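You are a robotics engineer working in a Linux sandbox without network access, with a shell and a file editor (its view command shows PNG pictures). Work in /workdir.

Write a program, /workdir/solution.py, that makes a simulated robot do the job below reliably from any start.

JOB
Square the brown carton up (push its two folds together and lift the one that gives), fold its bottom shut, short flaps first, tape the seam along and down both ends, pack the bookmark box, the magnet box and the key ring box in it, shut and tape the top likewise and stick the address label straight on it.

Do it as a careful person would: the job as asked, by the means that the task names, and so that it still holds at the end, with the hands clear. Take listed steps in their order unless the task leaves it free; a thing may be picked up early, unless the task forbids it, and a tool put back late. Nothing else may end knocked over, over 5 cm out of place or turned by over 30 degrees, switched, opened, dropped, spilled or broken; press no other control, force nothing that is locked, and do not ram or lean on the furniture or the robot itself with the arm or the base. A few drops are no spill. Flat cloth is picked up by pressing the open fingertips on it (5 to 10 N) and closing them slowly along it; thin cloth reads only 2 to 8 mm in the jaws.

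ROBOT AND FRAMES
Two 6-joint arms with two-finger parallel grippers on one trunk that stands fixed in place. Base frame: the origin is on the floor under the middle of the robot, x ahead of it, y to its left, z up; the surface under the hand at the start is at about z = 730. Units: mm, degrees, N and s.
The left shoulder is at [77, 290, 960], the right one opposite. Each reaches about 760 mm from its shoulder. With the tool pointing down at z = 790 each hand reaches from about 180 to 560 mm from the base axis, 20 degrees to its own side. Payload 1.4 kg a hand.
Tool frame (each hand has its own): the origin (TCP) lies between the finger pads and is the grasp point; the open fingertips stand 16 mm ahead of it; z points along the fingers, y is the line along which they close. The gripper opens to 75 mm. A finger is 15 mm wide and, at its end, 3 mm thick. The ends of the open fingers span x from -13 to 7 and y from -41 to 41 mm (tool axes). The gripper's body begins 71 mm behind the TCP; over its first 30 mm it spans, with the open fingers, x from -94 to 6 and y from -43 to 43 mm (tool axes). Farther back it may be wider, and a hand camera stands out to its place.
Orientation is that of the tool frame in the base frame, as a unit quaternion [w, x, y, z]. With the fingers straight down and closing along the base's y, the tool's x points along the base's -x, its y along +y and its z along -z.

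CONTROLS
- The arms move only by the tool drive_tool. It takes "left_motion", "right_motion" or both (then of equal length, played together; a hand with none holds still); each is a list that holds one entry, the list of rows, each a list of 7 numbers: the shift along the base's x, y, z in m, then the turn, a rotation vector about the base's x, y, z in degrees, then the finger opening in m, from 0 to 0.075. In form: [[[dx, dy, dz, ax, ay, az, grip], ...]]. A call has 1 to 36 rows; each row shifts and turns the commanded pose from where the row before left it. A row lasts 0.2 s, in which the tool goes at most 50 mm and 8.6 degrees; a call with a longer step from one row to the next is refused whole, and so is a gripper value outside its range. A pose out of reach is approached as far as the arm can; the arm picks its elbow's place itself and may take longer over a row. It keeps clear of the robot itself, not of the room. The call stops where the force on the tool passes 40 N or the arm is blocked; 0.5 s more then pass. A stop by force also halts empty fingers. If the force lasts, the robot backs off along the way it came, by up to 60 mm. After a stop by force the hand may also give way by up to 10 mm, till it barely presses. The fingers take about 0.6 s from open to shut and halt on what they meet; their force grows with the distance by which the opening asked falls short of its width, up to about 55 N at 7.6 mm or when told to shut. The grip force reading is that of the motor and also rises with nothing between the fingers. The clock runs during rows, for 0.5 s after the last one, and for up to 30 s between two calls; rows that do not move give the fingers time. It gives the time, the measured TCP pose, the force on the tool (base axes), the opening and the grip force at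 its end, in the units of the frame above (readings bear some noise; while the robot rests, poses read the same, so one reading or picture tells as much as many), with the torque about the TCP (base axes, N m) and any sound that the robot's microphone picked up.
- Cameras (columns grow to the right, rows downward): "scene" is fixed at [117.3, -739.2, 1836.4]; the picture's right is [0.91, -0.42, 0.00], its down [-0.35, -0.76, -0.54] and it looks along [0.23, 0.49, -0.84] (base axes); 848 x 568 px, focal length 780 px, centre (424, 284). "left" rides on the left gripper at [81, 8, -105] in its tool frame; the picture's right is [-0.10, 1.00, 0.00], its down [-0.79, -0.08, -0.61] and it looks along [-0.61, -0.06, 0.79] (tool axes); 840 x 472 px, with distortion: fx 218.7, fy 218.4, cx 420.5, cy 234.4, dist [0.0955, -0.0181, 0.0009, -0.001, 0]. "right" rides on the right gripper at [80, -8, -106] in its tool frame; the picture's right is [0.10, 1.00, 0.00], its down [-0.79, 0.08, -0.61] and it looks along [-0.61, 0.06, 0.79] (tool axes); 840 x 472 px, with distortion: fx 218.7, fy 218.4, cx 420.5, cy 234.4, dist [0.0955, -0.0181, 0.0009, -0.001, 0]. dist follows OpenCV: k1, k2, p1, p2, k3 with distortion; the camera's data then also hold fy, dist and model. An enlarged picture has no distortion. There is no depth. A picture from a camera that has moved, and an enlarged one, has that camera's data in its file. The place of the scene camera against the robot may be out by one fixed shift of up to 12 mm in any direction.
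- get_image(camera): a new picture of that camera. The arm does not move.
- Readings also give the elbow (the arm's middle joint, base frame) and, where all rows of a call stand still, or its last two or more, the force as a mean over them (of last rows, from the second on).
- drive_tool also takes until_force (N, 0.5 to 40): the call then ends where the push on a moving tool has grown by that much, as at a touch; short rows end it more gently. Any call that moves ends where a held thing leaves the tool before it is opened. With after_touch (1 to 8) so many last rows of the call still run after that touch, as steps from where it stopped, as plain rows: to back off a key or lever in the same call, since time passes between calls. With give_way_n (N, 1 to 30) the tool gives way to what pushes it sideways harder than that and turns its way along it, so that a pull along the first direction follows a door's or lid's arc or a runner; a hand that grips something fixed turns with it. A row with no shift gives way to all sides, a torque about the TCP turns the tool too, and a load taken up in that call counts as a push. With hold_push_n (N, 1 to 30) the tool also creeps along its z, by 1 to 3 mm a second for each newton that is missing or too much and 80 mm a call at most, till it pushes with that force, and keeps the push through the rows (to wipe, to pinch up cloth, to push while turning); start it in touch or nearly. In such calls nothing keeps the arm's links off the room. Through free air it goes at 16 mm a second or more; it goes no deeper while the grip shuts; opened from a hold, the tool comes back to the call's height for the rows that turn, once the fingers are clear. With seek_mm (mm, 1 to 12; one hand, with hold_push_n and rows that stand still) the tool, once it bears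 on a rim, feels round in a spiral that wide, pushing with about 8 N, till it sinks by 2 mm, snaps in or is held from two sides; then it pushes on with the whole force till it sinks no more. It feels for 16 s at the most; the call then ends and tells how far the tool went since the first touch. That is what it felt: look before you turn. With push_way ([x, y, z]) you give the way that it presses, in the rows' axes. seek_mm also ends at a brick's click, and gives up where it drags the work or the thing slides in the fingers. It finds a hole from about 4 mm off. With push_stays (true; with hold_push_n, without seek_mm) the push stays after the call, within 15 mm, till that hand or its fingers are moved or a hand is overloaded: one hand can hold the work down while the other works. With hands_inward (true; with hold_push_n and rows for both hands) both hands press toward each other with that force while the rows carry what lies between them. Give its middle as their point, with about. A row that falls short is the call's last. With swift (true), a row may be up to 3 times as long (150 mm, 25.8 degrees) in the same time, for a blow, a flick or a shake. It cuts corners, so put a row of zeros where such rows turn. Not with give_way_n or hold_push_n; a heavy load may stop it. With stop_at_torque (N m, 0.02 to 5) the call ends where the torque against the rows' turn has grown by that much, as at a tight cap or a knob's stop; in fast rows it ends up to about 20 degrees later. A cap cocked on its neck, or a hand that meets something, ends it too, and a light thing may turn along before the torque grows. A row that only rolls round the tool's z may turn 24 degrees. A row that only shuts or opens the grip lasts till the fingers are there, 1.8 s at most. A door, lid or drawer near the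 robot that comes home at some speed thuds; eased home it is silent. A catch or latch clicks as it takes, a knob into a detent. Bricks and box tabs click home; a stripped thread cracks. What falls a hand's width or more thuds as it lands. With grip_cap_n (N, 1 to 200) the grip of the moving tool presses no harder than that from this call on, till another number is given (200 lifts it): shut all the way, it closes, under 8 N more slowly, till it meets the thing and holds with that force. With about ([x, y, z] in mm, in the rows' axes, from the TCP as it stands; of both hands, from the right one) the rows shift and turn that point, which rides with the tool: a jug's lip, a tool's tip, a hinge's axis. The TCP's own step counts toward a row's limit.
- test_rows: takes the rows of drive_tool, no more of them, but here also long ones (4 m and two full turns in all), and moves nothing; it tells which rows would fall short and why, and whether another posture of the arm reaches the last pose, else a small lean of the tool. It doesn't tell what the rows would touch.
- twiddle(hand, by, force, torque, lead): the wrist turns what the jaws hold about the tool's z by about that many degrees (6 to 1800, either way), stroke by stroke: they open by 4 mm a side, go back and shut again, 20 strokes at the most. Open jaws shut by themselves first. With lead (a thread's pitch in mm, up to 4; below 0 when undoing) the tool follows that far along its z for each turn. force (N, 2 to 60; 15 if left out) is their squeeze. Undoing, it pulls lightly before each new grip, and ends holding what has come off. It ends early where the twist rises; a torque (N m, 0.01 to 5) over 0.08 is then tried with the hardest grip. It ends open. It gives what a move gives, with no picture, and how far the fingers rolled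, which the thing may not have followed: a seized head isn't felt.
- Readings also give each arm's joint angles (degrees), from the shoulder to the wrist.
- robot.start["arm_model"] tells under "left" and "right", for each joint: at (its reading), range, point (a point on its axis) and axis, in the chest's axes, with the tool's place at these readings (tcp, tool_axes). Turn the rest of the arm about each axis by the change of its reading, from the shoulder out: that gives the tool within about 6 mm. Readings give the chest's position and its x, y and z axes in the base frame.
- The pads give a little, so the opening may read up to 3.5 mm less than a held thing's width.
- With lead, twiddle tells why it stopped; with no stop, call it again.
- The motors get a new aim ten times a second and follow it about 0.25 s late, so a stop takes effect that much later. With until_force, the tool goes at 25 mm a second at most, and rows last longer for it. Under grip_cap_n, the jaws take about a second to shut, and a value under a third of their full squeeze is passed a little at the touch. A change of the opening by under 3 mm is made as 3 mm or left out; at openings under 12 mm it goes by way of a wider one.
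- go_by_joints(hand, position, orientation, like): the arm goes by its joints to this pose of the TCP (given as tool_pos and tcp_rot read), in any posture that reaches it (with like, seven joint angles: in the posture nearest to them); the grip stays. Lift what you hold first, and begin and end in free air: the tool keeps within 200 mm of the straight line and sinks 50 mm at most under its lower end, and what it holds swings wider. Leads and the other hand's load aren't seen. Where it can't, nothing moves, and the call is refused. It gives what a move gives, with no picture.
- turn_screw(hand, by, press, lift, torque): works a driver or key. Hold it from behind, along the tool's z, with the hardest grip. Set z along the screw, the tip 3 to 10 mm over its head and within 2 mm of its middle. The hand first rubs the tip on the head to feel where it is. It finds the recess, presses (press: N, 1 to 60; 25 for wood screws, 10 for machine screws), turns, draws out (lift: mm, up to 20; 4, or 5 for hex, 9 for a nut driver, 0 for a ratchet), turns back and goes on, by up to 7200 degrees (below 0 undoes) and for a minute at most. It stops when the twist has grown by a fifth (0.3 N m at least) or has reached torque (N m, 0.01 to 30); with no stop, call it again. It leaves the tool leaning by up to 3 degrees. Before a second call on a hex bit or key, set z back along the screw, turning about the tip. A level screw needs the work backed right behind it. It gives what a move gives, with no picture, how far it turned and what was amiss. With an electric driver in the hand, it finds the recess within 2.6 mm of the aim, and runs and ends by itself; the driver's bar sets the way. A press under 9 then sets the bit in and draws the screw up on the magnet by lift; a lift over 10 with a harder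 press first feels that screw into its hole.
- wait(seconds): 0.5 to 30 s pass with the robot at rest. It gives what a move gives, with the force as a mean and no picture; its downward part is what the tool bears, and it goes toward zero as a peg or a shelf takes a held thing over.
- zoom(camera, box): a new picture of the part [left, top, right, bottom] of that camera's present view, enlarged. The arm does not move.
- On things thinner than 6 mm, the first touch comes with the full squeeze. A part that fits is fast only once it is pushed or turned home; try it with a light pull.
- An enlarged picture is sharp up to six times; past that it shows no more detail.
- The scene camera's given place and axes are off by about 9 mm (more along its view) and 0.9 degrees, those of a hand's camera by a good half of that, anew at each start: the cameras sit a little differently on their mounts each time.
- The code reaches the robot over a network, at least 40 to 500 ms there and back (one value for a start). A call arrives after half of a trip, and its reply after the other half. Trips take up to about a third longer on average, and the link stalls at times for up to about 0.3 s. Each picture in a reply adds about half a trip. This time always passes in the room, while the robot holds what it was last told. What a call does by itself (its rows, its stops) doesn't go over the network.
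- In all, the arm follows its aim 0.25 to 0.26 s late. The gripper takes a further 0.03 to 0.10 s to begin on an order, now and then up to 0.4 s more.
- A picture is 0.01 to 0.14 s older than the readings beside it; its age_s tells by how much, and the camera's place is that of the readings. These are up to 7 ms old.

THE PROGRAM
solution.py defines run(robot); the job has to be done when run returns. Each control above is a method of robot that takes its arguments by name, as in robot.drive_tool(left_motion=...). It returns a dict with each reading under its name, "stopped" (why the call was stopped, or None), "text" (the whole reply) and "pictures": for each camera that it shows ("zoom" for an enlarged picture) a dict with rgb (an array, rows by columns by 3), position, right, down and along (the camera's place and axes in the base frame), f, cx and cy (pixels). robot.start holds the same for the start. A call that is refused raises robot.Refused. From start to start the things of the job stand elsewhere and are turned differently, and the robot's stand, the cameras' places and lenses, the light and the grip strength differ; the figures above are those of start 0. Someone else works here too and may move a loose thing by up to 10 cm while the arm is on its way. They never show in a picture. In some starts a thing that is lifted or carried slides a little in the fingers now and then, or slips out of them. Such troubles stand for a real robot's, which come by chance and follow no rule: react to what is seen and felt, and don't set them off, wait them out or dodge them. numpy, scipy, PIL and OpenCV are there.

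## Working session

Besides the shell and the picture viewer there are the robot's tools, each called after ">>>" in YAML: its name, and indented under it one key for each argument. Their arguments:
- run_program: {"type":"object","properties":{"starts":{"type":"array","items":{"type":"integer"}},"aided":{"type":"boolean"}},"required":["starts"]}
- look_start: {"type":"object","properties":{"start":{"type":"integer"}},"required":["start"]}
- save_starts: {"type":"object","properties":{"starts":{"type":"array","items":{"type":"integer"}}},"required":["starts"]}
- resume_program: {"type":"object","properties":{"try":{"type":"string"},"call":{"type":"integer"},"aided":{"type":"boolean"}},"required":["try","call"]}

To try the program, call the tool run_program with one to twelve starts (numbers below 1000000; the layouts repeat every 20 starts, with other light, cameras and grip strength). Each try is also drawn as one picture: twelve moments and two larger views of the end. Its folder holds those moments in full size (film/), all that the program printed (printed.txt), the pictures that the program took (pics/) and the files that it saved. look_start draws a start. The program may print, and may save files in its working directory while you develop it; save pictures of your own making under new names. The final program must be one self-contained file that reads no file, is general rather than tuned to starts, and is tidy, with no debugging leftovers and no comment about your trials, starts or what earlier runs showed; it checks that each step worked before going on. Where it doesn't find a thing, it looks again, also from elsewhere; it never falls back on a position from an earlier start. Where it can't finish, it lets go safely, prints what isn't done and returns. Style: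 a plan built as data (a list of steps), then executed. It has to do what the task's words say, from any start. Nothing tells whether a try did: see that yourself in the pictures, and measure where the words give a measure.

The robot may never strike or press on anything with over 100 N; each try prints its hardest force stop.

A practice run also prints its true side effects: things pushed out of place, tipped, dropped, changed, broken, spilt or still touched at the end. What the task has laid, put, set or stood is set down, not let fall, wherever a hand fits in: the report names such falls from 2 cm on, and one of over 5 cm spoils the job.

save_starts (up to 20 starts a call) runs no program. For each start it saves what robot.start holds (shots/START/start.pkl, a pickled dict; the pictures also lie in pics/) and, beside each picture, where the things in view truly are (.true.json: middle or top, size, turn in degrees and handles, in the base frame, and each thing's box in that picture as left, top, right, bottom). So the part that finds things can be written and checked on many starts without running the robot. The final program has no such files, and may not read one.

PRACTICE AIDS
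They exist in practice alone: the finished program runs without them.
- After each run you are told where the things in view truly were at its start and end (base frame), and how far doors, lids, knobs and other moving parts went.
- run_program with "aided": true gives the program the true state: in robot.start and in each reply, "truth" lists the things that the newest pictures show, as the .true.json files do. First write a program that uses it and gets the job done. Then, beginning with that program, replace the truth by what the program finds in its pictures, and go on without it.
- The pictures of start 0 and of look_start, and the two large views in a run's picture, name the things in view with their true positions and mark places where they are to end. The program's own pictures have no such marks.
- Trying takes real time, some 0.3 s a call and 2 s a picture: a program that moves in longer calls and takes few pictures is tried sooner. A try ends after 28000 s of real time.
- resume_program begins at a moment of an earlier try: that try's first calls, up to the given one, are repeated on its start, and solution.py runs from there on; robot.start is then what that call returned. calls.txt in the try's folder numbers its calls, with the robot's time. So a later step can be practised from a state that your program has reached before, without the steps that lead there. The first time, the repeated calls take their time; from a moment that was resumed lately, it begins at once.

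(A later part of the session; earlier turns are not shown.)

>>> resume_program:
  try: "053_start7"
  call: 216
  aided: true

```text
start 7: the program ran to its end; ended at 361 s after 32 calls; force stops 0; side effects: order carton right is still touched; order carton left is still touched; picture: runs/054_start7/film.png
truly, at the start (base frame, mm): brown carton middle [443.0, -89.0, 732.0], turned -87.0 degrees; bookmark box middle [459.0, 279.0, 742.0], turned 51.0 degrees; brown carton inside top [399.0, -92.0, 813.0], turned -87.0 degrees; magnet box middle [523.0, 127.0, 746.0], turned 24.0 degrees; key ring box middle [373.0, 126.0, 744.0], turned -145.0 degrees; address label middle [695.0, 114.0, 805.0], turned -94.0 degrees; brown carton left bottom flap middle [354.0, -64.0, 738.0], turned to 0.0 degrees (shut 90.0, open 0.0); brown carton front bottom flap middle [352.0, -94.0, 732.0], turned to 0.0 degrees (shut 90.0, open 0.0); brown carton left wall middle [441.0, -59.0, 738.0], turned to 2.0 degrees (shut 90.0, open 0.0); brown carton back bottom flap middle [361.0, -254.0, 741.0], turned to 0.0 degrees (shut 90.0, open 0.0); brown carton right bottom flap middle [367.0, -284.0, 735.0], turned to -0.0 degrees (shut 90.0, open 0.0); brown carton back wall middle [452.0, -249.0, 741.0], turned to 178.0 degrees (shut 90.0, open 0.0); brown carton left top flap middle [529.0, -54.0, 738.0], turned to 0.0 degrees (shut 90.0, open 0.0); brown carton front top flap middle [534.0, -84.0, 732.0], turned to 0.0 degrees (shut 90.0, open 0.0); brown carton right wall middle [454.0, -279.0, 735.0], turned to 2.0 degrees (shut 90.0, open 0.0); chipboard gift tag middle [170.0, 690.0, 761.0], turned 6.0 degrees
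truly, at the end (base frame, mm): brown carton middle [351.0, -149.0, 861.0], turned -49.0 degrees; bookmark box middle [459.0, 279.0, 742.0], turned 51.0 degrees; magnet box middle [523.0, 127.0, 746.0], turned 24.0 degrees; key ring box middle [373.0, 126.0, 744.0], turned -145.0 degrees; address label middle [695.0, 114.0, 805.0], turned -94.0 degrees; brown carton left wall middle [339.0, -12.0, 861.0], turned to 89.1 degrees (shut 90.0, open 0.0); brown carton right wall middle [487.0, -179.0, 861.0], turned to 89.0 degrees (shut 90.0, open 0.0); brown carton right bottom flap middle [460.0, -148.0, 908.0], turned to 89.9 degrees (shut 90.0, open 0.0); brown carton left bottom flap middle [365.0, -43.0, 908.0], turned to 89.9 degrees (shut 90.0, open 0.0); brown carton right top flap middle [487.0, -179.0, 774.0], turned to 0.4 degrees (shut 90.0, open 0.0); brown carton front bottom flap middle [381.0, -122.0, 912.0], turned to 90.1 degrees (shut 90.0, open 0.0); brown carton back bottom flap middle [445.0, -69.0, 912.0], turned to 90.2 degrees (shut 90.0, open 0.0); brown carton back wall middle [475.0, -42.0, 861.0], turned to 91.0 degrees (shut 90.0, open 0.0); brown carton front top flap middle [351.0, -149.0, 770.0], turned to 0.1 degrees (shut 90.0, open 0.0); leaflet middle [776.0, -239.0, 863.0], turned -81.0 degrees; teal tape gun middle [436.0, -497.0, 759.0], turned 44.0 degrees
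truly, parts that move: brown carton left bottom flap turns from 90 (shut) to 0 (open) degrees: 0 at the start, 0 to 90 on the way, 89.9 at the end; brown carton front bottom flap turns from 90 (shut) to 0 (open) degrees: 0 at the start, 0 to 90.2 on the way, 90.1 at the end; brown carton left wall turns from 90 (shut) to 0 (open) degrees: 2 at the start, 2 to 89.1 on the way, 89.1 at the end; brown carton back bottom flap turns from 90 (shut) to 0 (open) degrees: 0 at the start, 0 to 90.3 on the way, 90.2 at the end; brown carton right bottom flap turns from 90 (shut) to 0 (open) degrees: -0 at the start, -0 to 90 on the way, 89.9 at the end; brown carton back wall turns from 90 (shut) to 0 (open) degrees: 178 at the start, 90.9 to 178 on the way, 91 at the end; brown carton left top flap turns from 90 (shut) to 0 (open) degrees: 0 at the start, 0 to 0 on the way, -0 at the end; brown carton front top flap turns from 90 (shut) to 0 (open) degrees: 0 at the start, 0 to 0.6 on the way, 0.1 at the end
```

```bash
cd /workdir; dev/L 150
```

```text
#1 start t=324 L[310.2  11.8 882.7] F[-1.3  0.9  0. ] g44 R[ 492.  -212.3  886.4] F[ 1.2 -1.5 -0.9] g44 w89 b:90,90,90,90 t:?,0,1,?
#4 sq7 t=329 L[323.4  -4.5 862.3] F[-4.9  6.4  1.9] g44 R[ 485.4 -199.9  864.7] F[ 5.8 -5.4 -0.8] g44 w89 b:90,90,90,90 t:?,0,0,?
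#7 up10 t=332 L[322.7  -3.  867.4] F[-4.3  3.8 -1.7] g44 R[ 484.1 -198.7  874.7] F[ 4.1 -4.4 -1.1] g44 w89 b:90,90,90,90 t:?,0,0,?
     (array([409.5, -98. , 864.4]), array([ 0., -0.,  1.]), array([ 0.6, -0.8, -0. ]))
#10 up25 t=335 L[323.   -2.  882.5] F[-3.5  2.9 -1.3] g44 R[ 483.6 -199.6  889.5] F[ 3.9 -3.2 -0.5] g44 w89 b:90,90,90,90 t:?,0,0,?
     (array([410.2, -96.4, 876.8]), array([ 0., -0.,  1.]), array([ 0.7, -0.8, -0. ]))
#12 down t=337 L[325.6  -2.2 861.7] F[-5.4  6.4  3. ] g44 R[ 485.4 -199.1  867.8] F[ 4.4 -5.4  1.3] g44 w89 b:90,90,90,90 t:?,0,0,?
     (array([410. , -98.3, 861. ]), array([0., 0., 1.]), array([ 0.6, -0.8,  0. ]))
#14 sq12 t=340 L[325.5  -3.8 862.6] F[-7.3  8.5  1.2] g44 R[ 484.9 -198.5  865.2] F[ 8.7 -8.4  0.3] g44 w89 b:90,90,90,90 t:?,0,0,?
#17 up10 t=343 L[324.6  -2.5 868.5] F[-6.3  6.5 -1.7] g44 R[ 484.2 -198.2  873.7] F[ 7.  -7.2 -0.5] g44 w89 b:90,90,90,90 t:?,0,0,?
     (array([410.4, -97. , 864.6]), array([ 0., -0.,  1.]), array([ 0.6, -0.8, -0. ]))
#20 up25 t=346 L[324.7  -2.4 883.3] F[-6.9  6.8 -1.9] g44 R[ 483.8 -197.9  888.2] F[ 7.5 -7.2 -2. ] g44 w89 b:90,90,90,90 t:?,0,0,?
     (array([410.5, -97. , 879.4]), array([ 0., -0.,  1.]), array([ 0.6, -0.8, -0. ]))
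#22 down t=349 L[324.7  -3.5 862.3] F[-7.7  8.5  2.6] g44 R[ 484.6 -198.3  866.9] F[ 6.6 -7.5  0.6] g44 w89 b:90,90,90,90 t:?,0,0,?
     (array([410. , -98.3, 861. ]), array([0., 0., 1.]), array([ 0.6, -0.8,  0. ]))
#24 sq18 t=352 L[324.4  -4.9 863. ] F[-10.2  12.4   1.4] g44 R[ 483.8 -197.5  865.2] F[  9.  -12.3  -0.1] g44 w89 b:90,90,90,90 t:?,0,0,?
#27 up10 t=355 L[324.4  -3.5 868.1] F[-8.4 10.3 -2.1] g44 R[ 482.8 -197.3  873.6] F[ 10.3 -10.   -0.2] g44 w89 b:90,90,90,90 t:?,0,0,?
     (array([410.6, -96.7, 865.1]), array([ 0., -0.,  1.]), array([ 0.6, -0.8, -0. ]))
#30 up25 t=358 L[324.5  -3.3 883.9] F[-9.3  9.5 -2.6] g44 R[ 482.9 -197.2  888.8] F[  9.6 -10.   -1. ] g44 w89 b:90,90,90,90 t:?,0,0,?
     (array([409. , -97.2, 879.4]), array([ 0., -0.,  1.]), array([ 0.6, -0.8, -0. ]))
#32 down t=361 L[324.6  -3.8 862.7] F[-10.8  12.7   2.5] g44 R[ 483.  -197.4  867.4] F[  9.4 -11.2   0.8] g44 w89 b:90,90,90,90 t:?,0,0,?
     (array([410. , -98.3, 861. ]), array([0., 0., 1.]), array([ 0.6, -0.8,  0. ]))
```

```bash
cd /workdir/dev; python3 - <<'E'
s=open('c9.py').read()
s=s.replace("def tip_over(b,s1,y1,sq=7):","def tip_over(b,s1,y1,sq=7,az=22,v=12,groups=((1,2),(3,4),(5,6,7),(8,)),come=True):").replace("V(0,0,22)","V(0,0,az)").replace("for k in((1,2),(3,4),(5,6,7),(8,)):","for k in groups:").replace("v=12,w=5,tag='turn'","v=v,w=v*.42,tag='turn'").replace("    travel(b,**at(0,45,100)); b.go(at(0,45),at(0,15),tag='beside'); b.look()","    if come: travel(b,**at(0,45,100)); b.go(at(0,45))\n    b.go(at(0,15),tag='beside')")
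open('c9.py','w').write(s)
E
cat > t28.py <<'E'
def run(robot):
    b=Bot(robot); b.look(); b.show('start'); tip_over(b,(420,-60),0,sq=10,az=0,v=8,groups=[(i,) for i in range(1,9)],come=False); b.look()
E
./mk c1.py c3.py c4.py c5.py c6.py c7.py c8.py c9.py t28.py; ./dry 054 0
```

```text
dry ok
```

>>> resume_program:
  try: "053_start7"
  call: 216
  aided: true

```text
start 7: the program ran to its end; ended at 350 s after 23 calls; force stops 0; side effects: none; picture: runs/055_start7/film.png
truly, at the start (base frame, mm): brown carton middle [443.0, -89.0, 732.0], turned -87.0 degrees; bookmark box middle [459.0, 279.0, 742.0], turned 51.0 degrees; brown carton inside top [399.0, -92.0, 813.0], turned -87.0 degrees; magnet box middle [523.0, 127.0, 746.0], turned 24.0 degrees; key ring box middle [373.0, 126.0, 744.0], turned -145.0 degrees; address label middle [695.0, 114.0, 805.0], turned -94.0 degrees; brown carton left bottom flap middle [354.0, -64.0, 738.0], turned to 0.0 degrees (shut 90.0, open 0.0); brown carton front bottom flap middle [352.0, -94.0, 732.0], turned to 0.0 degrees (shut 90.0, open 0.0); brown carton left wall middle [441.0, -59.0, 738.0], turned to 2.0 degrees (shut 90.0, open 0.0); brown carton back bottom flap middle [361.0, -254.0, 741.0], turned to 0.0 degrees (shut 90.0, open 0.0); brown carton right bottom flap middle [367.0, -284.0, 735.0], turned to -0.0 degrees (shut 90.0, open 0.0); brown carton back wall middle [452.0, -249.0, 741.0], turned to 178.0 degrees (shut 90.0, open 0.0); brown carton left top flap middle [529.0, -54.0, 738.0], turned to 0.0 degrees (shut 90.0, open 0.0); brown carton front top flap middle [534.0, -84.0, 732.0], turned to 0.0 degrees (shut 90.0, open 0.0); brown carton right wall middle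 [454.0, -279.0, 735.0], turned to 2.0 degrees (shut 90.0, open 0.0); chipboard gift tag middle [170.0, 690.0, 761.0], turned 6.0 degrees
truly, at the end (base frame, mm): brown carton middle [337.0, -58.0, 861.0], turned -88.0 degrees; bookmark box middle [459.0, 279.0, 742.0], turned 51.0 degrees; brown carton inside top [419.0, -56.0, 906.0], turned -88.0 degrees; key ring box middle [373.0, 126.0, 744.0], turned -145.0 degrees; address label middle [695.0, 114.0, 805.0], turned -94.0 degrees; brown carton left wall middle [416.0, 54.0, 861.0], turned to 89.0 degrees (shut 90.0, open 0.0); brown carton right wall middle [422.0, -169.0, 861.0], turned to 89.0 degrees (shut 90.0, open 0.0); brown carton left bottom flap middle [416.0, 14.0, 908.0], turned to 89.9 degrees (shut 90.0, open 0.0); teal tape gun middle [436.0, -497.0, 759.0], turned 44.0 degrees; brown carton right bottom flap middle [421.0, -129.0, 908.0], turned to 89.9 degrees (shut 90.0, open 0.0); brown carton left top flap middle [416.0, 53.0, 774.0], turned to 1.5 degrees (shut 90.0, open 0.0); brown carton right top flap middle [422.0, -169.0, 774.0], turned to 0.4 degrees (shut 90.0, open 0.0); brown carton front bottom flap middle [377.0, -57.0, 912.0], turned to 90.1 degrees (shut 90.0, open 0.0); brown carton back bottom flap middle [460.0, -58.0, 912.0], turned to 90.2 degrees (shut 90.0, open 0.0); brown carton back wall middle [500.0, -56.0, 861.0], turned to 91.0 degrees (shut 90.0, open 0.0); brown carton front top flap middle [337.0, -58.0, 770.0], turned to 0.3 degrees (shut 90.0, open 0.0)
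truly, parts that move: brown carton left bottom flap turns from 90 (shut) to 0 (open) degrees: 0 at the start, 0 to 90 on the way, 89.9 at the end; brown carton front bottom flap turns from 90 (shut) to 0 (open) degrees: 0 at the start, 0 to 90.2 on the way, 90.1 at the end; brown carton left wall turns from 90 (shut) to 0 (open) degrees: 2 at the start, 2 to 89.1 on the way, 89 at the end; brown carton back bottom flap turns from 90 (shut) to 0 (open) degrees: 0 at the start, 0 to 90.3 on the way, 90.2 at the end; brown carton right bottom flap turns from 90 (shut) to 0 (open) degrees: -0 at the start, -0 to 90 on the way, 89.9 at the end; brown carton back wall turns from 90 (shut) to 0 (open) degrees: 178 at the start, 90.9 to 178 on the way, 91 at the end; brown carton left top flap turns from 90 (shut) to 0 (open) degrees: 0 at the start, 0 to 2 on the way, 1.5 at the end; brown carton front top flap turns from 90 (shut) to 0 (open) degrees: 0 at the start, 0 to 0.6 on the way, 0.3 at the end
```

```bash
cd /workdir; dev/L 125
```

```text
#1 start t=324 L[310.2  11.8 882.7] F[-1.3  0.9  0. ] g44 R[ 492.  -212.3  886.4] F[ 1.2 -1.5 -0.9] g44 w89 b:90,90,90,90 t:-
#2 beside t=325 L[310.5  11.6 859.1] F[0.5 0.7 0.7] g44 R[ 497.1 -213.1  865.5] F[-1.6  1.   0.4] g44 w89 b:90,90,90,90 t:-0,
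#3 squeeze t=327 L[322.8  -5.9 863.1] F[-6.5  9.   0.4] g44 R[ 485.2 -199.5  865.2] F[ 7.5 -8.  -0.1] g44 in[412, -97, 906] y
#4 turn t=328 L[331.2   8.9 870.5] F[-4.5  5.2 -2.5] g44 R[ 476.  -198.3  879.2] F[ 5.8 -7.2 -1.2] g44 in[414, -87, 909] y-52
   err [  3.2   7.2 -10.5] [ 1.1  0.6 -1.4]
#6 turn t=330 L[352.3  25.2 892.9] F[-2.4  6.  -1.8] g44 R[ 465.3 -201.2  898.4] F[ 4.8 -7.4 -0.5] g44 in[421, -80, 906] y-60
   err [  7.8   5.4 -31.1] [  7.1 -13.2  -1.5]
#8 turn t=332 L[370.9  41.4 896.7] F[-3.4  7.  -1.1] g44 R[ 452.2 -197.4  908. ] F[ 2.3 -7.2  0.3] g44 in[420, -74, 906] y-70
   err [  3.4   4.3 -38.1] [ 10.  -28.3  -2.5]
#10 turn t=334 L[390.2  55.8 891.9] F[-3.5  8.1  0. ] g44 R[ 443.5 -191.4  911.4] F[ 2.1 -9.7  2.8] g44 in[420, -74, 906] y-7
   err [  5.8   6.5 -34.6] [  9.  -44.1  -1.6]
#12 turn t=336 L[404.3  63.1 876.5] F[-2.9  8.   0.9] g44 R[ 431.4 -189.1  893.5] F[ 0.7 -8.6 -0.6] g44 in[420, -74, 906] y-7
   err [  5.7   4.8 -19.6] [  5.3 -59.7  -0.8]
#14 turn t=339 L[419.8  70.3 854.1] F[-2.5  7.5 -1.1] g44 R[ 422.5 -183.7  870.5] F[-0.1 -8.9  0.1] g44 in[420, -74, 906] y-7
   err [-6.8  4.3  2.5] [ -0.9 -75.   -1.2]
#16 turn t=341 L[418.8  70.4 822.4] F[1.1 9.3 0.4] g44 R[ 425.3 -183.7  836.9] F[-0.8 -8.1  0.4] g44 in[420, -74, 906] y-70 w
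   err [-5.4  4.3 35.6] [ -0.6 -90.   -0.6]
#18 turn t=342 L[419.   69.9 810.1] F[-1.4  7.2  0. ] g44 R[ 425.  -183.9  826.2] F[ 0.4 -7.   1.1] g44 in[420, -74, 906] y-7
   err [-5.4  4.3 47.6] [ -0.6 -90.   -0.6]
#21 let go t=346 L[419.5 130.5 858.2] F[-0.9 -0.7  0.4] g44 R[ 425.  -246.5  872.1] F[ 1.2 -0.1 -0.6] g44 in[420, -74, 906] y
```

```bash
cd /workdir/dev; cat > t28.py <<'E'
def run(robot):
    b=Bot(robot); b.look(); b.show('start'); tip_over(b,(420,-60),0,sq=10,az=0,v=8,groups=[(i,) for i in range(1,9)]); b.look()
E
./mk c1.py c3.py c4.py c5.py c6.py c7.py c8.py c9.py t28.py; ./dry 055 -1; tail -1 ../runs/055_start7/calls.txt
```

```text
dry ok
239 349.5 s get_image
```

>>> resume_program:
  try: "055_start7"
  call: 239
  aided: true

```text
start 7: the program ran to its end; ended at 380 s after 25 calls; force stops 0; side effects: none; picture: runs/056_start7/film.png
truly, at the start (base frame, mm): brown carton middle [443.0, -89.0, 732.0], turned -87.0 degrees; bookmark box middle [459.0, 279.0, 742.0], turned 51.0 degrees; brown carton inside top [399.0, -92.0, 813.0], turned -87.0 degrees; magnet box middle [523.0, 127.0, 746.0], turned 24.0 degrees; key ring box middle [373.0, 126.0, 744.0], turned -145.0 degrees; address label middle [695.0, 114.0, 805.0], turned -94.0 degrees; brown carton left bottom flap middle [354.0, -64.0, 738.0], turned to 0.0 degrees (shut 90.0, open 0.0); brown carton front bottom flap middle [352.0, -94.0, 732.0], turned to 0.0 degrees (shut 90.0, open 0.0); brown carton left wall middle [441.0, -59.0, 738.0], turned to 2.0 degrees (shut 90.0, open 0.0); brown carton back bottom flap middle [361.0, -254.0, 741.0], turned to 0.0 degrees (shut 90.0, open 0.0); brown carton right bottom flap middle [367.0, -284.0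, 735.0], turned to -0.0 degrees (shut 90.0, open 0.0); brown carton back wall middle [452.0, -249.0, 741.0], turned to 178.0 degrees (shut 90.0, open 0.0); brown carton left top flap middle [529.0, -54.0, 738.0], turned to 0.0 degrees (shut 90.0, open 0.0); brown carton front top flap middle [534.0, -84.0, 732.0], turned to 0.0 degrees (shut 90.0, open 0.0); brown carton right wall middle [454.0, -279.0, 735.0], turned to 2.0 degrees (shut 90.0, open 0.0); chipboard gift tag middle [170.0, 690.0, 761.0], turned 6.0 degrees
truly, at the end (base frame, mm): brown carton middle [343.0, -59.0, 861.0], turned -88.0 degrees; bookmark box middle [459.0, 279.0, 742.0], turned 51.0 degrees; brown carton inside top [425.0, -57.0, 906.0], turned -88.0 degrees; key ring box middle [373.0, 126.0, 744.0], turned -145.0 degrees; address label middle [695.0, 114.0, 805.0], turned -94.0 degrees; brown carton left wall middle [422.0, 54.0, 861.0], turned to 89.0 degrees (shut 90.0, open 0.0); brown carton right wall middle [429.0, -170.0, 861.0], turned to 89.0 degrees (shut 90.0, open 0.0); teal tape gun middle [436.0, -497.0, 759.0], turned 44.0 degrees; brown carton left bottom flap middle [422.0, 13.0, 908.0], turned to 89.9 degrees (shut 90.0, open 0.0); brown carton right bottom flap middle [428.0, -129.0, 908.0], turned to 89.9 degrees (shut 90.0, open 0.0); brown carton left top flap middle [422.0, 53.0, 774.0], turned to 1.4 degrees (shut 90.0, open 0.0); brown carton right top flap middle [429.0, -169.0, 774.0], turned to 0.4 degrees (shut 90.0, open 0.0); brown carton front bottom flap middle [384.0, -58.0, 912.0], turned to 90.1 degrees (shut 90.0, open 0.0); brown carton back bottom flap middle [466.0, -58.0, 912.0], turned to 90.2 degrees (shut 90.0, open 0.0); brown carton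 back wall middle [507.0, -56.0, 861.0], turned to 91.0 degrees (shut 90.0, open 0.0); brown carton front top flap middle [344.0, -59.0, 770.0], turned to 0.3 degrees (shut 90.0, open 0.0)
truly, parts that move: brown carton left bottom flap turns from 90 (shut) to 0 (open) degrees: 0 at the start, 0 to 90 on the way, 89.9 at the end; brown carton front bottom flap turns from 90 (shut) to 0 (open) degrees: 0 at the start, 0 to 90.2 on the way, 90.1 at the end; brown carton left wall turns from 90 (shut) to 0 (open) degrees: 2 at the start, 2 to 89.1 on the way, 89 at the end; brown carton back bottom flap turns from 90 (shut) to 0 (open) degrees: 0 at the start, 0 to 90.3 on the way, 90.2 at the end; brown carton right bottom flap turns from 90 (shut) to 0 (open) degrees: -0 at the start, -0 to 90 on the way, 89.9 at the end; brown carton back wall turns from 90 (shut) to 0 (open) degrees: 178 at the start, 90.9 to 178 on the way, 91 at the end; brown carton left top flap turns from 90 (shut) to 0 (open) degrees: 0 at the start, 0 to 2 on the way, 1.4 at the end; brown carton front top flap turns from 90 (shut) to 0 (open) degrees: 0 at the start, 0 to 0.6 on the way, 0.3 at the end
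```

```bash
cd /workdir; dev/L 105
```

```text
#1 start t=350 L[399.2 248.3 978.6] F[0.8 0.  0.1] g44 R[ 401.  -377.5  980.5] F[ 1.1 -0.8  0.2] g44 w89 
#4 beside t=356 L[418.9  89.3 858.9] F[0.  0.1 0.7] g44 R[ 403.  -203.3  865. ] F[-0.5 -0.3  1.2] g44 w89
#5 squeeze t=358 L[419.7  69.3 863.9] F[0.7 8.3 0.6] g44 R[ 403.6 -184.5  865.5] F[-0.2 -8.  -0.1] g44 w8
#6 turn t=359 L[417.6  69.4 871.7] F[ 0.8  5.7 -1.1] g44 R[ 404.1 -185.3  879.5] F[ 0.4 -5.9 -1.3] g44 in
   err [  4.8   1.3 -10.3] [1.7 0.6 0.6]
#8 turn t=361 L[421.2  70.2 890.7] F[-0.2  6.1 -1. ] g44 R[ 405.6 -184.2  897.8] F[-0.3 -7.3 -0.8] g44 in
   err [  3.    2.7 -31.1] [ -0.3 -15.   -0.9]
#10 turn t=363 L[422.3  70.2 898.3] F[-1.3  6.6  0.5] g44 R[ 409.  -184.2  907.6] F[ 0.8 -7.8 -1.1] g44 i
   err [  1.9   3.2 -38.1] [ -0.5 -30.   -1. ]
#12 turn t=365 L[422.7  70.2 894.5] F[ 0.2  6.9 -0.9] g44 R[ 412.9 -184.3  907.2] F[ 1.3 -8.3 -0.8] g44 i
   err [  0.8   3.6 -34.6] [ -0.6 -45.   -1.2]
#14 turn t=367 L[422.   69.4 879.2] F[-1.2  8.2  0.7] g44 R[ 415.9 -184.8  894. ] F[-0.7 -6.8  0.1] g44 i
   err [  1.4   3.  -20.7] [ -0.4 -60.   -0.6]
#16 turn t=369 L[421.1  69.1 855. ] F[-2.2  7.9 -0.5] g44 R[ 421.  -185.2  871. ] F[ 0.  -7.5  1.1] g44 i
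   err [0.6 3.3 2.5] [ -0.5 -75.   -0.6]
#18 turn t=371 L[419.7  68.9 823.6] F[-1.7  6.2  1. ] g44 R[ 425.4 -185.7  837.9] F[-2.  -6.6 -0.3] g44 i
   err [ 2.   2.3 35.6] [ -0. -90.  -0.]
#20 turn t=372 L[419.9  69.3 812.6] F[0.1 6.2 1.2] g44 R[ 424.  -185.5  827.1] F[ 1.3 -7.2  0.5] g44 in[4
   err [ 1.   2.3 47.6] [ -0. -90.  -0.]
#23 let go t=376 L[419.9 132.1 858.8] F[-0.9  1.2 -0.9] g44 R[ 422.7 -250.4  871.3] F[ 0.7 -0.9 -0.7] g44
```

```bash
cd /workdir/dev; sed -i 's/((0,0,0),(0,.1,14),(15,.3,14),(30,.5,14),(45,.7,14),(60,.85,14),(75,1,14),(90,1,12),(90,1,0))/((0,0,0),(0,.1,32),(15,.3,32),(30,.5,32),(45,.7,32),(60,.85,32),(75,1,32),(90,1,28),(90,1,5))/' c9.py; sed -i 's/sq=10/sq=18/' t28.py
./mk c1.py c3.py c4.py c5.py c6.py c7.py c8.py c9.py t28.py; ./dry 055 -1
```

```text
dry ok
```

>>> resume_program:
  try: "055_start7"
  call: 239
  aided: true

```text
start 7: the program crashed; ended at 372 s after 19 calls; force stops 1, the hardest at 42 N; side effects: order carton right is still touched; order carton left is still touched; picture: runs/057_start7/film.png
truly, at the start (base frame, mm): brown carton middle [443.0, -89.0, 732.0], turned -87.0 degrees; bookmark box middle [459.0, 279.0, 742.0], turned 51.0 degrees; brown carton inside top [399.0, -92.0, 813.0], turned -87.0 degrees; magnet box middle [523.0, 127.0, 746.0], turned 24.0 degrees; key ring box middle [373.0, 126.0, 744.0], turned -145.0 degrees; address label middle [695.0, 114.0, 805.0], turned -94.0 degrees; brown carton left bottom flap middle [354.0, -64.0, 738.0], turned to 0.0 degrees (shut 90.0, open 0.0); brown carton front bottom flap middle [352.0, -94.0, 732.0], turned to 0.0 degrees (shut 90.0, open 0.0); brown carton left wall middle [441.0, -59.0, 738.0], turned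 to 2.0 degrees (shut 90.0, open 0.0); brown carton back bottom flap middle [361.0, -254.0, 741.0], turned to 0.0 degrees (shut 90.0, open 0.0); brown carton right bottom flap middle [367.0, -284.0, 735.0], turned to -0.0 degrees (shut 90.0, open 0.0); brown carton back wall middle [452.0, -249.0, 741.0], turned to 178.0 degrees (shut 90.0, open 0.0); brown carton left top flap middle [529.0, -54.0, 738.0], turned to 0.0 degrees (shut 90.0, open 0.0); brown carton front top flap middle [534.0, -84.0, 732.0], turned to 0.0 degrees (shut 90.0, open 0.0); brown carton right wall middle [454.0, -279.0, 735.0], turned to 2.0 degrees (shut 90.0, open 0.0); chipboard gift tag middle [170.0, 690.0, 761.0], turned 6.0 degrees
truly, at the end (base frame, mm): brown carton middle [366.0, -43.0, 861.0], turned -86.0 degrees; bookmark box middle [459.0, 279.0, 742.0], turned 51.0 degrees; brown carton inside top [448.0, -37.0, 905.0], turned -86.0 degrees; magnet box middle [523.0, 127.0, 746.0], turned 24.0 degrees; key ring box middle [373.0, 126.0, 744.0], turned -145.0 degrees; address label middle [695.0, 114.0, 805.0], turned -94.0 degrees; brown carton left wall middle [440.0, 73.0, 861.0], turned to 89.0 degrees (shut 90.0, open 0.0); brown carton right bottom flap middle [454.0, -109.0, 908.0], turned to 89.9 degrees (shut 90.0, open 0.0); brown carton right wall middle [457.0, -150.0, 861.0], turned to 89.0 degrees (shut 90.0, open 0.0); brown carton left top flap middle [439.0, 72.0, 773.0], turned to 1.3 degrees (shut 90.0, open 0.0); brown carton left bottom flap middle [443.0, 32.0, 908.0], turned to 89.9 degrees (shut 90.0, open 0.0); brown carton front bottom flap middle [407.0, -40.0, 912.0], turned to 90.1 degrees (shut 90.0, open 0.0); brown carton back bottom flap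 middle [490.0, -37.0, 911.0], turned to 90.2 degrees (shut 90.0, open 0.0); brown carton right top flap middle [456.0, -150.0, 773.0], turned to 0.4 degrees (shut 90.0, open 0.0); brown carton front top flap middle [366.0, -44.0, 770.0], turned to -0.0 degrees (shut 90.0, open 0.0); brown carton back wall middle [530.0, -33.0, 860.0], turned to 91.0 degrees (shut 90.0, open 0.0)
truly, parts that move: brown carton left bottom flap turns from 90 (shut) to 0 (open) degrees: 0 at the start, 0 to 89.9 on the way, 89.9 at the end; brown carton front bottom flap turns from 90 (shut) to 0 (open) degrees: 0 at the start, 0 to 90.1 on the way, 90.1 at the end; brown carton left wall turns from 90 (shut) to 0 (open) degrees: 2 at the start, 2 to 89.1 on the way, 89 at the end; brown carton back bottom flap turns from 90 (shut) to 0 (open) degrees: 0 at the start, 0 to 90.2 on the way, 90.2 at the end; brown carton right bottom flap turns from 90 (shut) to 0 (open) degrees: -0 at the start, -0 to 89.9 on the way, 89.9 at the end; brown carton back wall turns from 90 (shut) to 0 (open) degrees: 178 at the start, 91 to 178 on the way, 91 at the end; brown carton left top flap turns from 90 (shut) to 0 (open) degrees: 0 at the start, 0 to 1.5 on the way, 1.3 at the end; brown carton front top flap turns from 90 (shut) to 0 (open) degrees: 0 at the start, -3.3 to 0.3 on the way, -0 at the end
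Traceback (most recent call last):
  File "solution.py", line 464, in run
    b=Bot(robot); b.look(); b.show('start'); tip_over(b,(420,-60),0,sq=18,az=0,v=8,groups=[(i,) for i in range(1,9)]); b.look()
                                             ~~~~~~~~^^^^^^^^^^^^^^^^^^^^^^^^^^^^^^^^^^^^^^^^^^^^^^^^^^^^^^^^^^^^^^^^
  File "solution.py", line 454, in tip_over
    b.go(*[at(i,-sq) for i in k],v=v,w=v*.42,tag='turn'); b.look(); c,R,_=carton(b); print('   err',c-P[k[-1]][0],rotvec(R@(P[k[-1]][1]@Ry(-90)).T))
    ~~~~^^^^^^^^^^^^^^^^^^^^^^^^^^^^^^^^^^^^^^^^^^^^^^^^
  File "solution.py", line 105, in go
    if s.r['stopped'] and 'until_force' not in kw and not lax: s.show('STOP '+s.r['stopped']); s.look(); raise RuntimeError(s.r['stopped'])
                                                                                                         ^^^^^^^^^^^^^^^^^^^^^^^^^^^^^^^^^^
RuntimeError: stopped in row 5 (right hand): the force on the tool passed its limit at 42 N (the readings are from after the stop); the commanded pose is now the measured one
```

```bash
cd /workdir; dev/L 105
```

```text
#1 start t=350 L[399.2 248.3 978.6] F[0.8 0.  0.1] g44 R[ 401.  -377.5  980.5] F[ 1.1 -0.8  0.2] g44 in[4
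#4 beside t=356 L[418.9  89.3 858.9] F[0.  0.1 0.7] g44 R[ 403.  -203.3  865. ] F[-0.5 -0.3  1.2] g44 in[
#5 squeeze t=359 L[417.3  66.8 865.8] F[ 0.5 15.5  1.7] g44 R[ 402.1 -183.4  865.7] F[  0.3 -16.    1.2] 
#6 turn t=360 L[415.6  67.6 891.3] F[ 0.  12.8 -2.5] g44 R[ 402.  -183.4  897.9] F[  0.1 -13.4  -1.4] g44
   err [ 4.4  1.3 -9.2] [ 1.1  1.7 -0.1]
#8 turn t=362 L[417.7  66.7 909.9] F[-0.2 12.  -1.5] g44 R[ 404. -183.  916.] F[ -0.2 -12.9  -0.6] g44 in
   err [  4.4   0.7 -48.1] [ -0.2 -15.   -0.2]
#10 turn t=364 L[419.4  67.  919.2] F[-1.7 12.3  0.7] g44 R[ 406.7 -183.   925.9] F[ -0.6 -12.5  -1.1] g4
   err [  3.9   1.2 -55.1] [ -0.5 -30.   -1. ]
#12 turn t=366 L[420.8  67.3 914.4] F[-1.7 13.1 -1.2] g44 R[ 409.3 -182.6  925.2] F[  0.1 -14.3  -0.8] g4
   err [  3.4   1.7 -52.6] [ -0.9 -45.   -1.8]
#14 turn t=368 L[421.   67.7 898.9] F[-1.1 15.6  0.5] g44 R[ 414.9 -182.1  919.4] F[ -1.5 -17.    6.8] g4
   err [  7.6   2.  -38.7] [ -1.2 -60.   -1.9]
#16 turn t=370 L[418.4  76.  868.7] F[-2.8 18.  -0.5] g44 R[ 426.6 -171.9  919.2] F[ -1.6 -22.4  18.7] g4
   err [ 10.   13.3 -15.5] [  0. -75.   0.]
  >> turn 18 stopped in row 5 (right hand): the force on the tool passed its limit at 42 N (the readings 
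#18 STOP stopped in row 5 (right hand): the force on the tool passed its limit at 42 N (the readings are 
```

```bash
cd /workdir/dev; cat > t28.py <<'E'
def run(robot):
    b=Bot(robot); b.look(); b.show('start'); c,Q=upright(b)
    G=dict(left=(60,35,1,V(0,0,0)),right=(70,55,-1,V(0,0,0)))
    def at(off,up=0,x=0,t=0): return {h:grip(h,c+[x,0,up],Q@Ry(t),*G[h],off) for h in H}
    b.go(at(15)); b.go(at(-14),v=5)
    for a in((20,),(35,),(50,),(50,-30),(50,0),(50,0,2),(50,0,4),(50,0,8),(50,0,15),(50,0,25)):
        b.go(at(-14,*a),v=5,w=1); b.look(); b.show(str(a)); cc,R,_=carton(b); print('    ',cc,rotvec(R@Ry(90)))
E
./mk c1.py c3.py c4.py c5.py c6.py c7.py c8.py c9.py t28.py
```

```text
(no output)
```

>>> resume_program:
  try: "057_start7"
  call: 243
  aided: true

```text
start 7: the program ran to its end; ended at 379 s after 23 calls; force stops 0; side effects: order carton right is still touched; order carton left is still touched; picture: runs/058_start7/film.png
truly, at the start (base frame, mm): brown carton middle [443.0, -89.0, 732.0], turned -87.0 degrees; bookmark box middle [459.0, 279.0, 742.0], turned 51.0 degrees; brown carton inside top [399.0, -92.0, 813.0], turned -87.0 degrees; magnet box middle [523.0, 127.0, 746.0], turned 24.0 degrees; key ring box middle [373.0, 126.0, 744.0], turned -145.0 degrees; address label middle [695.0, 114.0, 805.0], turned -94.0 degrees; brown carton left bottom flap middle [354.0, -64.0, 738.0], turned to 0.0 degrees (shut 90.0, open 0.0); brown carton front bottom flap middle [352.0, -94.0, 732.0], turned to 0.0 degrees (shut 90.0, open 0.0); brown carton left wall middle [441.0, -59.0, 738.0], turned to 2.0 degrees (shut 90.0, open 0.0); brown carton back bottom flap middle [361.0, -254.0, 741.0], turned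 to 0.0 degrees (shut 90.0, open 0.0); brown carton right bottom flap middle [367.0, -284.0, 735.0], turned to -0.0 degrees (shut 90.0, open 0.0); brown carton back wall middle [452.0, -249.0, 741.0], turned to 178.0 degrees (shut 90.0, open 0.0); brown carton left top flap middle [529.0, -54.0, 738.0], turned to 0.0 degrees (shut 90.0, open 0.0); brown carton front top flap middle [534.0, -84.0, 732.0], turned to 0.0 degrees (shut 90.0, open 0.0); brown carton right wall middle [454.0, -279.0, 735.0], turned to 2.0 degrees (shut 90.0, open 0.0); chipboard gift tag middle [170.0, 690.0, 761.0], turned 6.0 degrees
truly, at the end (base frame, mm): brown carton middle [349.0, -55.0, 862.0], turned -89.0 degrees; bookmark box middle [459.0, 279.0, 742.0], turned 51.0 degrees; brown carton inside top [431.0, -53.0, 906.0], turned -89.0 degrees; magnet box middle [523.0, 127.0, 746.0], turned 24.0 degrees; key ring box middle [373.0, 126.0, 744.0], turned -145.0 degrees; address label middle [695.0, 114.0, 805.0], turned -94.0 degrees; brown carton left wall middle [429.0, 57.0, 862.0], turned to 89.0 degrees (shut 90.0, open 0.0); brown carton right wall middle [433.0, -166.0, 861.0], turned to 89.0 degrees (shut 90.0, open 0.0); brown carton left bottom flap middle [429.0, 17.0, 908.0], turned to 89.9 degrees (shut 90.0, open 0.0); brown carton right bottom flap middle [433.0, -126.0, 908.0], turned to 89.9 degrees (shut 90.0, open 0.0); brown carton front bottom flap middle [390.0, -54.0, 912.0], turned to 90.1 degrees (shut 90.0, open 0.0); brown carton right top flap middle [433.0, -166.0, 774.0], turned to 0.4 degrees (shut 90.0, open 0.0); brown carton left top flap middle [429.0, 57.0, 774.0], turned to 1.3 degrees (shut 90.0, open 0.0); brown carton back bottom flap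 middle [472.0, -55.0, 912.0], turned to 90.2 degrees (shut 90.0, open 0.0); brown carton back wall middle [513.0, -54.0, 862.0], turned to 91.0 degrees (shut 90.0, open 0.0); brown carton front top flap middle [349.0, -55.0, 770.0], turned to 0.2 degrees (shut 90.0, open 0.0)
truly, parts that move: brown carton left bottom flap turns from 90 (shut) to 0 (open) degrees: 0 at the start, 0 to 89.9 on the way, 89.9 at the end; brown carton front bottom flap turns from 90 (shut) to 0 (open) degrees: 0 at the start, 0 to 90.1 on the way, 90.1 at the end; brown carton left wall turns from 90 (shut) to 0 (open) degrees: 2 at the start, 2 to 89.1 on the way, 89 at the end; brown carton back bottom flap turns from 90 (shut) to 0 (open) degrees: 0 at the start, 0 to 90.2 on the way, 90.2 at the end; brown carton right bottom flap turns from 90 (shut) to 0 (open) degrees: -0 at the start, -0 to 89.9 on the way, 89.9 at the end; brown carton back wall turns from 90 (shut) to 0 (open) degrees: 178 at the start, 91 to 178 on the way, 91 at the end; brown carton left top flap turns from 90 (shut) to 0 (open) degrees: 0 at the start, 0 to 1.5 on the way, 1.3 at the end; brown carton front top flap turns from 90 (shut) to 0 (open) degrees: 0 at the start, -0.1 to 0.3 on the way, 0.2 at the end
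```

```bash
cd /workdir; dev/L 105
```

```text
#1 start t=356 L[418.7  89.3 858.8] F[-1.3  0.5  0.4] g44 R[ 403.  -203.2  864.9] F[-0.2 -0.8  1. ] g44 i
#5 (20,) t=361 L[417.2  70.9 880.2] F[ 0.6  9.7 -2.4] g44 R[ 404.2 -181.3  885.3] F[  0.2 -10.1  -1.8] g4
     [422.4 -54.6 870.6] [1.7 1.1 0.7]
#7 (35,) t=362 L[417.7  71.  894.2] F[ 0.9  9.  -2.3] g44 R[ 403.7 -181.6  899.1] F[  0.6 -10.   -1.9] g4
     [420.9 -54.7 885.8] [ 1.1  1.7 -0. ]
#9 (50,) t=364 L[417.7  71.1 908.1] F[-0.2  9.4 -2.4] g44 R[ 403.7 -181.3  915.1] F[ -0.2 -10.5  -1.1] g4
     [420.9 -54.7 899.8] [ 1.1  1.7 -0. ]
#11 (50, -30) t=366 L[384.9  68.8 906.8] F[ 0.8  9.6 -0.6] g44 R[ 374.6 -182.6  912.7] F[  0.9 -10.6  -0.
     [407.4 -54.7 861. ] [ 0.  -0.   0.7]
#13 (50, 0) t=368 L[417.   70.1 911.6] F[-2.1 11.9  1.4] g44 R[ 402.8 -181.1  915.1] F[ -0.2 -11.6  -0.5]
     [426.2 -54.7 862.9] [ 0.6  0.  -1.4]
#15 (50, 0, 2) t=370 L[418.3  70.5 911.2] F[-0.6  9.6 -2.3] g44 R[ 403.4 -180.7  914.3] F[  1.1 -10.7  -1
     [424.2 -53.7 861. ] [-0.  -0.  -1.4]
#17 (50, 0, 4) t=371 L[418.7  70.6 910.8] F[ 1.  10.3 -1. ] g44 R[ 403.1 -180.3  914.8] F[  0.2 -10.   -0
     [426.6 -53.7 861. ] [-0.  -0.  -0.7]
#19 (50, 0, 8) t=373 L[418.6  70.  911.4] F[-1.1  9.8 -1.4] g44 R[ 404.3 -181.1  915.3] F[ 0.5 -9.9 -1.8]
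     [426.6 -54.7 862. ] [-0.  -0.  -0.7]
#21 (50, 0, 15) t=376 L[417.3  70.4 910.4] F[-1.4 10.6 -1.3] g44 R[ 404.6 -181.1  915.9] F[-0.4 -8.8 -0.2
     [426.6 -54.7 862. ] [-0.  -0.  -0.7]
#23 (50, 0, 25) t=379 L[417.3  70.2 911.1] F[-1.2 10.2  0. ] g44 R[ 404.4 -180.8  917.7] F[  0.4 -10.4  -
     [427.6 -54.7 862. ] [-0.  -0.  -0.7]
```

```bash
cd /workdir/dev; cat > t28.py <<'E'
def run(robot):
    b=Bot(robot); b.look(); b.show('start'); c,Q=upright(b)
    G=dict(left=(60,35,1,V(0,0,0)),right=(70,55,-1,V(0,0,0)))
    def at(off,up=0,x=0,t=0): return {h:grip(h,c+[x,0,up],Q@Ry(t),*G[h],off) for h in H}
    b.go(at(15)); b.go(at(-14),v=5)
    for a in((35,),(35,),(35,),(35,),(35,),(35,),(50,),(70,),(50,),(50,-4),(50,-8),(50,-12),(50,-16),(50,-20),(50,-24),(50,-28),(50,-32),(50,-36)):
        b.go(at(-14,*a),v=5,w=1); b.look(); b.show(str(a)); cc,R,_=carton(b); print('    ',cc,rotvec(R@Ry(90)))
E
./mk c1.py c3.py c4.py c5.py c6.py c7.py c8.py c9.py t28.py
```

```text
(no output)
```

>>> resume_program:
  try: "057_start7"
  call: 243
  aided: true

```text
start 7: the program ran to its end; ended at 382 s after 39 calls; force stops 0; side effects: order carton right is still touched; order carton left is still touched; picture: runs/059_start7/film.png
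truly, at the start (base frame, mm): brown carton middle [443.0, -89.0, 732.0], turned -87.0 degrees; bookmark box middle [459.0, 279.0, 742.0], turned 51.0 degrees; brown carton inside top [399.0, -92.0, 813.0], turned -87.0 degrees; magnet box middle [523.0, 127.0, 746.0], turned 24.0 degrees; key ring box middle [373.0, 126.0, 744.0], turned -145.0 degrees; address label middle [695.0, 114.0, 805.0], turned -94.0 degrees; brown carton left bottom flap middle [354.0, -64.0, 738.0], turned to 0.0 degrees (shut 90.0, open 0.0); brown carton front bottom flap middle [352.0, -94.0, 732.0], turned to 0.0 degrees (shut 90.0, open 0.0); brown carton left wall middle [441.0, -59.0, 738.0], turned to 2.0 degrees (shut 90.0, open 0.0); brown carton back bottom flap middle [361.0, -254.0, 741.0], turned to 0.0 degrees (shut 90.0, open 0.0); brown carton right bottom flap middle [367.0, -284.0, 735.0], turned to -0.0 degrees (shut 90.0, open 0.0); brown carton back wall middle [452.0, -249.0, 741.0], turned to 178.0 degrees (shut 90.0, open 0.0); brown carton left top flap middle [529.0, -54.0, 738.0], turned to 0.0 degrees (shut 90.0, open 0.0); brown carton front top flap middle [534.0, -84.0, 732.0], turned to 0.0 degrees (shut 90.0, open 0.0); brown carton right wall middle [454.0, -279.0, 735.0], turned to 2.0 degrees (shut 90.0, open 0.0); chipboard gift tag middle [170.0, 690.0, 761.0], turned 6.0 degrees
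truly, at the end (base frame, mm): brown carton middle [345.0, -57.0, 861.0], turned -87.0 degrees; bookmark box middle [459.0, 279.0, 742.0], turned 51.0 degrees; brown carton inside top [426.0, -53.0, 906.0], turned -87.0 degrees; magnet box middle [523.0, 127.0, 746.0], turned 24.0 degrees; key ring box middle [373.0, 126.0, 744.0], turned -145.0 degrees; address label middle [695.0, 114.0, 805.0], turned -94.0 degrees; brown carton left wall middle [421.0, 57.0, 861.0], turned to 89.1 degrees (shut 90.0, open 0.0); brown carton right wall middle [431.0, -166.0, 861.0], turned to 89.0 degrees (shut 90.0, open 0.0); brown carton left bottom flap middle [423.0, 17.0, 908.0], turned to 89.9 degrees (shut 90.0, open 0.0); brown carton right bottom flap middle [430.0, -125.0, 908.0], turned to 89.9 degrees (shut 90.0, open 0.0); brown carton front bottom flap middle [385.0, -55.0, 912.0], turned to 90.1 degrees (shut 90.0, open 0.0); brown carton right top flap middle [431.0, -166.0, 774.0], turned to 0.4 degrees (shut 90.0, open 0.0); brown carton left top flap middle [421.0, 56.0, 774.0], turned to 1.2 degrees (shut 90.0, open 0.0); brown carton back bottom flap middle [468.0, -54.0, 912.0], turned to 90.2 degrees (shut 90.0, open 0.0); brown carton back wall middle [508.0, -52.0, 861.0], turned to 91.0 degrees (shut 90.0, open 0.0); brown carton front top flap middle [344.0, -57.0, 770.0], turned to -0.1 degrees (shut 90.0, open 0.0)
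truly, parts that move: brown carton left bottom flap turns from 90 (shut) to 0 (open) degrees: 0 at the start, 0 to 89.9 on the way, 89.9 at the end; brown carton front bottom flap turns from 90 (shut) to 0 (open) degrees: 0 at the start, 0 to 90.1 on the way, 90.1 at the end; brown carton left wall turns from 90 (shut) to 0 (open) degrees: 2 at the start, 2 to 89.1 on the way, 89.1 at the end; brown carton back bottom flap turns from 90 (shut) to 0 (open) degrees: 0 at the start, 0 to 90.2 on the way, 90.2 at the end; brown carton right bottom flap turns from 90 (shut) to 0 (open) degrees: -0 at the start, -0 to 89.9 on the way, 89.9 at the end; brown carton back wall turns from 90 (shut) to 0 (open) degrees: 178 at the start, 91 to 178 on the way, 91 at the end; brown carton left top flap turns from 90 (shut) to 0 (open) degrees: 0 at the start, 0 to 1.5 on the way, 1.2 at the end; brown carton front top flap turns from 90 (shut) to 0 (open) degrees: 0 at the start, -0.1 to 0.3 on the way, -0.1 at the end
```

```bash
cd /workdir; dev/L 105 | sed 's/g44.*//' | paste - - | cut -c1-150
```

```text
#1 start t=356 L[418.7  89.3 858.8] F[-1.3  0.5  0.4] 	#5 (35,) t=362 L[417.   70.8 894.1] F[ 0.   9.7 -2.4] 
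     [419.9 -54.6 884.7] [ 1.7  1.7 -0. ]	#7 (35,) t=363 L[417.   70.8 894.1] F[-1.5 10.6 -1.5] 
     [419.9 -54.6 884.7] [ 1.7  1.7 -0. ]	#9 (35,) t=364 L[417.   70.8 894.1] F[-0.9 10.1 -2.4] 
     [419.9 -54.6 884.7] [ 1.7  1.7 -0. ]	#11 (35,) t=365 L[417.   70.8 894.1] F[ 0.2  9.9 -2.9] 
     [419.9 -54.6 884.7] [ 1.7  1.7 -0. ]	#13 (35,) t=366 L[417.   70.8 894.1] F[ 0.   9.7 -1.6] 
     [419.9 -54.6 884.7] [ 1.7  1.7 -0. ]	#15 (35,) t=367 L[417.   70.8 894.1] F[ 0.1 10.4 -1.8] 
     [419.9 -54.6 884.7] [ 1.7  1.7 -0. ]	#17 (50,) t=369 L[416.9  71.3 909.6] F[-0.8  7.6 -2.5] 
     [421.3 -54.6 899.6] [1.7 1.1 0.7]	#19 (70,) t=370 L[417.1  70.1 929.2] F[-0.5 11.3 -2.1] 
     [419.9 -54.7 919.8] [ 1.1  1.7 -0. ]	#21 (50,) t=372 L[417.1  70.  910.7] F[-0.6 10.   0.5] 
     [423.6 -53.6 865.5] [ 2.3  0.  -0.7]	#23 (50, -4) t=373 L[411.7  69.4 908.1] F[ 0.9  9.2 -0.4] 
     [423.  -54.7 862. ] [ 0. -0.  0.]	#25 (50, -8) t=374 L[407.6  69.3 907.3] F[ 0.2 11.6 -1.2] 
     [423.  -54.7 861. ] [ 0. -0.  0.]	#27 (50, -12) t=375 L[403.5  69.3 907.2] F[ 0.5 10.  -0.4] 
     [423.  -54.7 861. ] [ 0. -0.  0.]	#29 (50, -16) t=376 L[399.4  69.2 908.2] F[ 1.2 10.7 -1.3] 
     [422.  -54.7 862. ] [ 0. -0.  0.]	#31 (50, -20) t=378 L[395.4  69.2 908.7] F[ 0.6 10.1 -1.2] 
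     [422.  -54.7 861. ] [ 0. -0.  0.]	#33 (50, -24) t=379 L[391.9  69.2 907.8] F[ 1.   9.  -1.5] 
     [423.4 -54.7 861. ] [ 0.  -0.   0.7]	#35 (50, -28) t=380 L[387.6  69.4 908.7] F[ 0.9  7.3 -0.3] 
     [422.4 -54.7 861. ] [ 0.  -0.   0.7]	#37 (50, -32) t=381 L[384.6  69.1 908.9] F[ 1.5 10.3 -0.9] 
     [422.4 -54.7 861. ] [ 0.  -0.   0.7]	#39 (50, -36) t=382 L[380.7  68.9 908.8] F[ 1.  10.2 -0.3] 
     [422.4 -54.7 861. ] [ 0.  -0.   0.7]	
```

```bash
cd /workdir/dev; cat > t28.py <<'E'
def run(robot):
    b=Bot(robot); b.look(); b.show('start')
    G=dict(left=(60,35,1,V(0,0,0)),right=(70,55,-1,V(0,0,0)))
    for mode in('shut','inward','open','open'):
        b.look(); c,Q=upright(b); g=0 if mode=='shut' else 44; print(mode)
        def at(off,up=0,x=0,t=0): return {h:(*grip(h,c+[x,0,up],Q@Ry(t),*G[h],off)[:2],g) for h in H}
        b.go(at(15)); kw={}; f=-14
        if mode=='inward': b.go(at(-3),v=5); f=-3; kw=dict(hands_inward=True,hold_push_n=12); b.go(dict(at(f),n=6),**kw)
        else: b.go(at(-14),v=5)
        for a in((28,),(28,-30),(28,0),(28,-30),(28,0),(28,-30),(28,0)):
            b.go(at(f,*a),v=5,w=1,**kw); b.look(); cc,R,_=carton(b); print('    ',a,cc,b.force('left'),b.force('right'))
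        b.go(at(f,3),v=5,**kw); [b.sync(h) for h in H]; b.go(at(15),lax=True)
E
./mk c1.py c3.py c4.py c5.py c6.py c7.py c8.py c9.py t28.py
```

```text
(no output)
```

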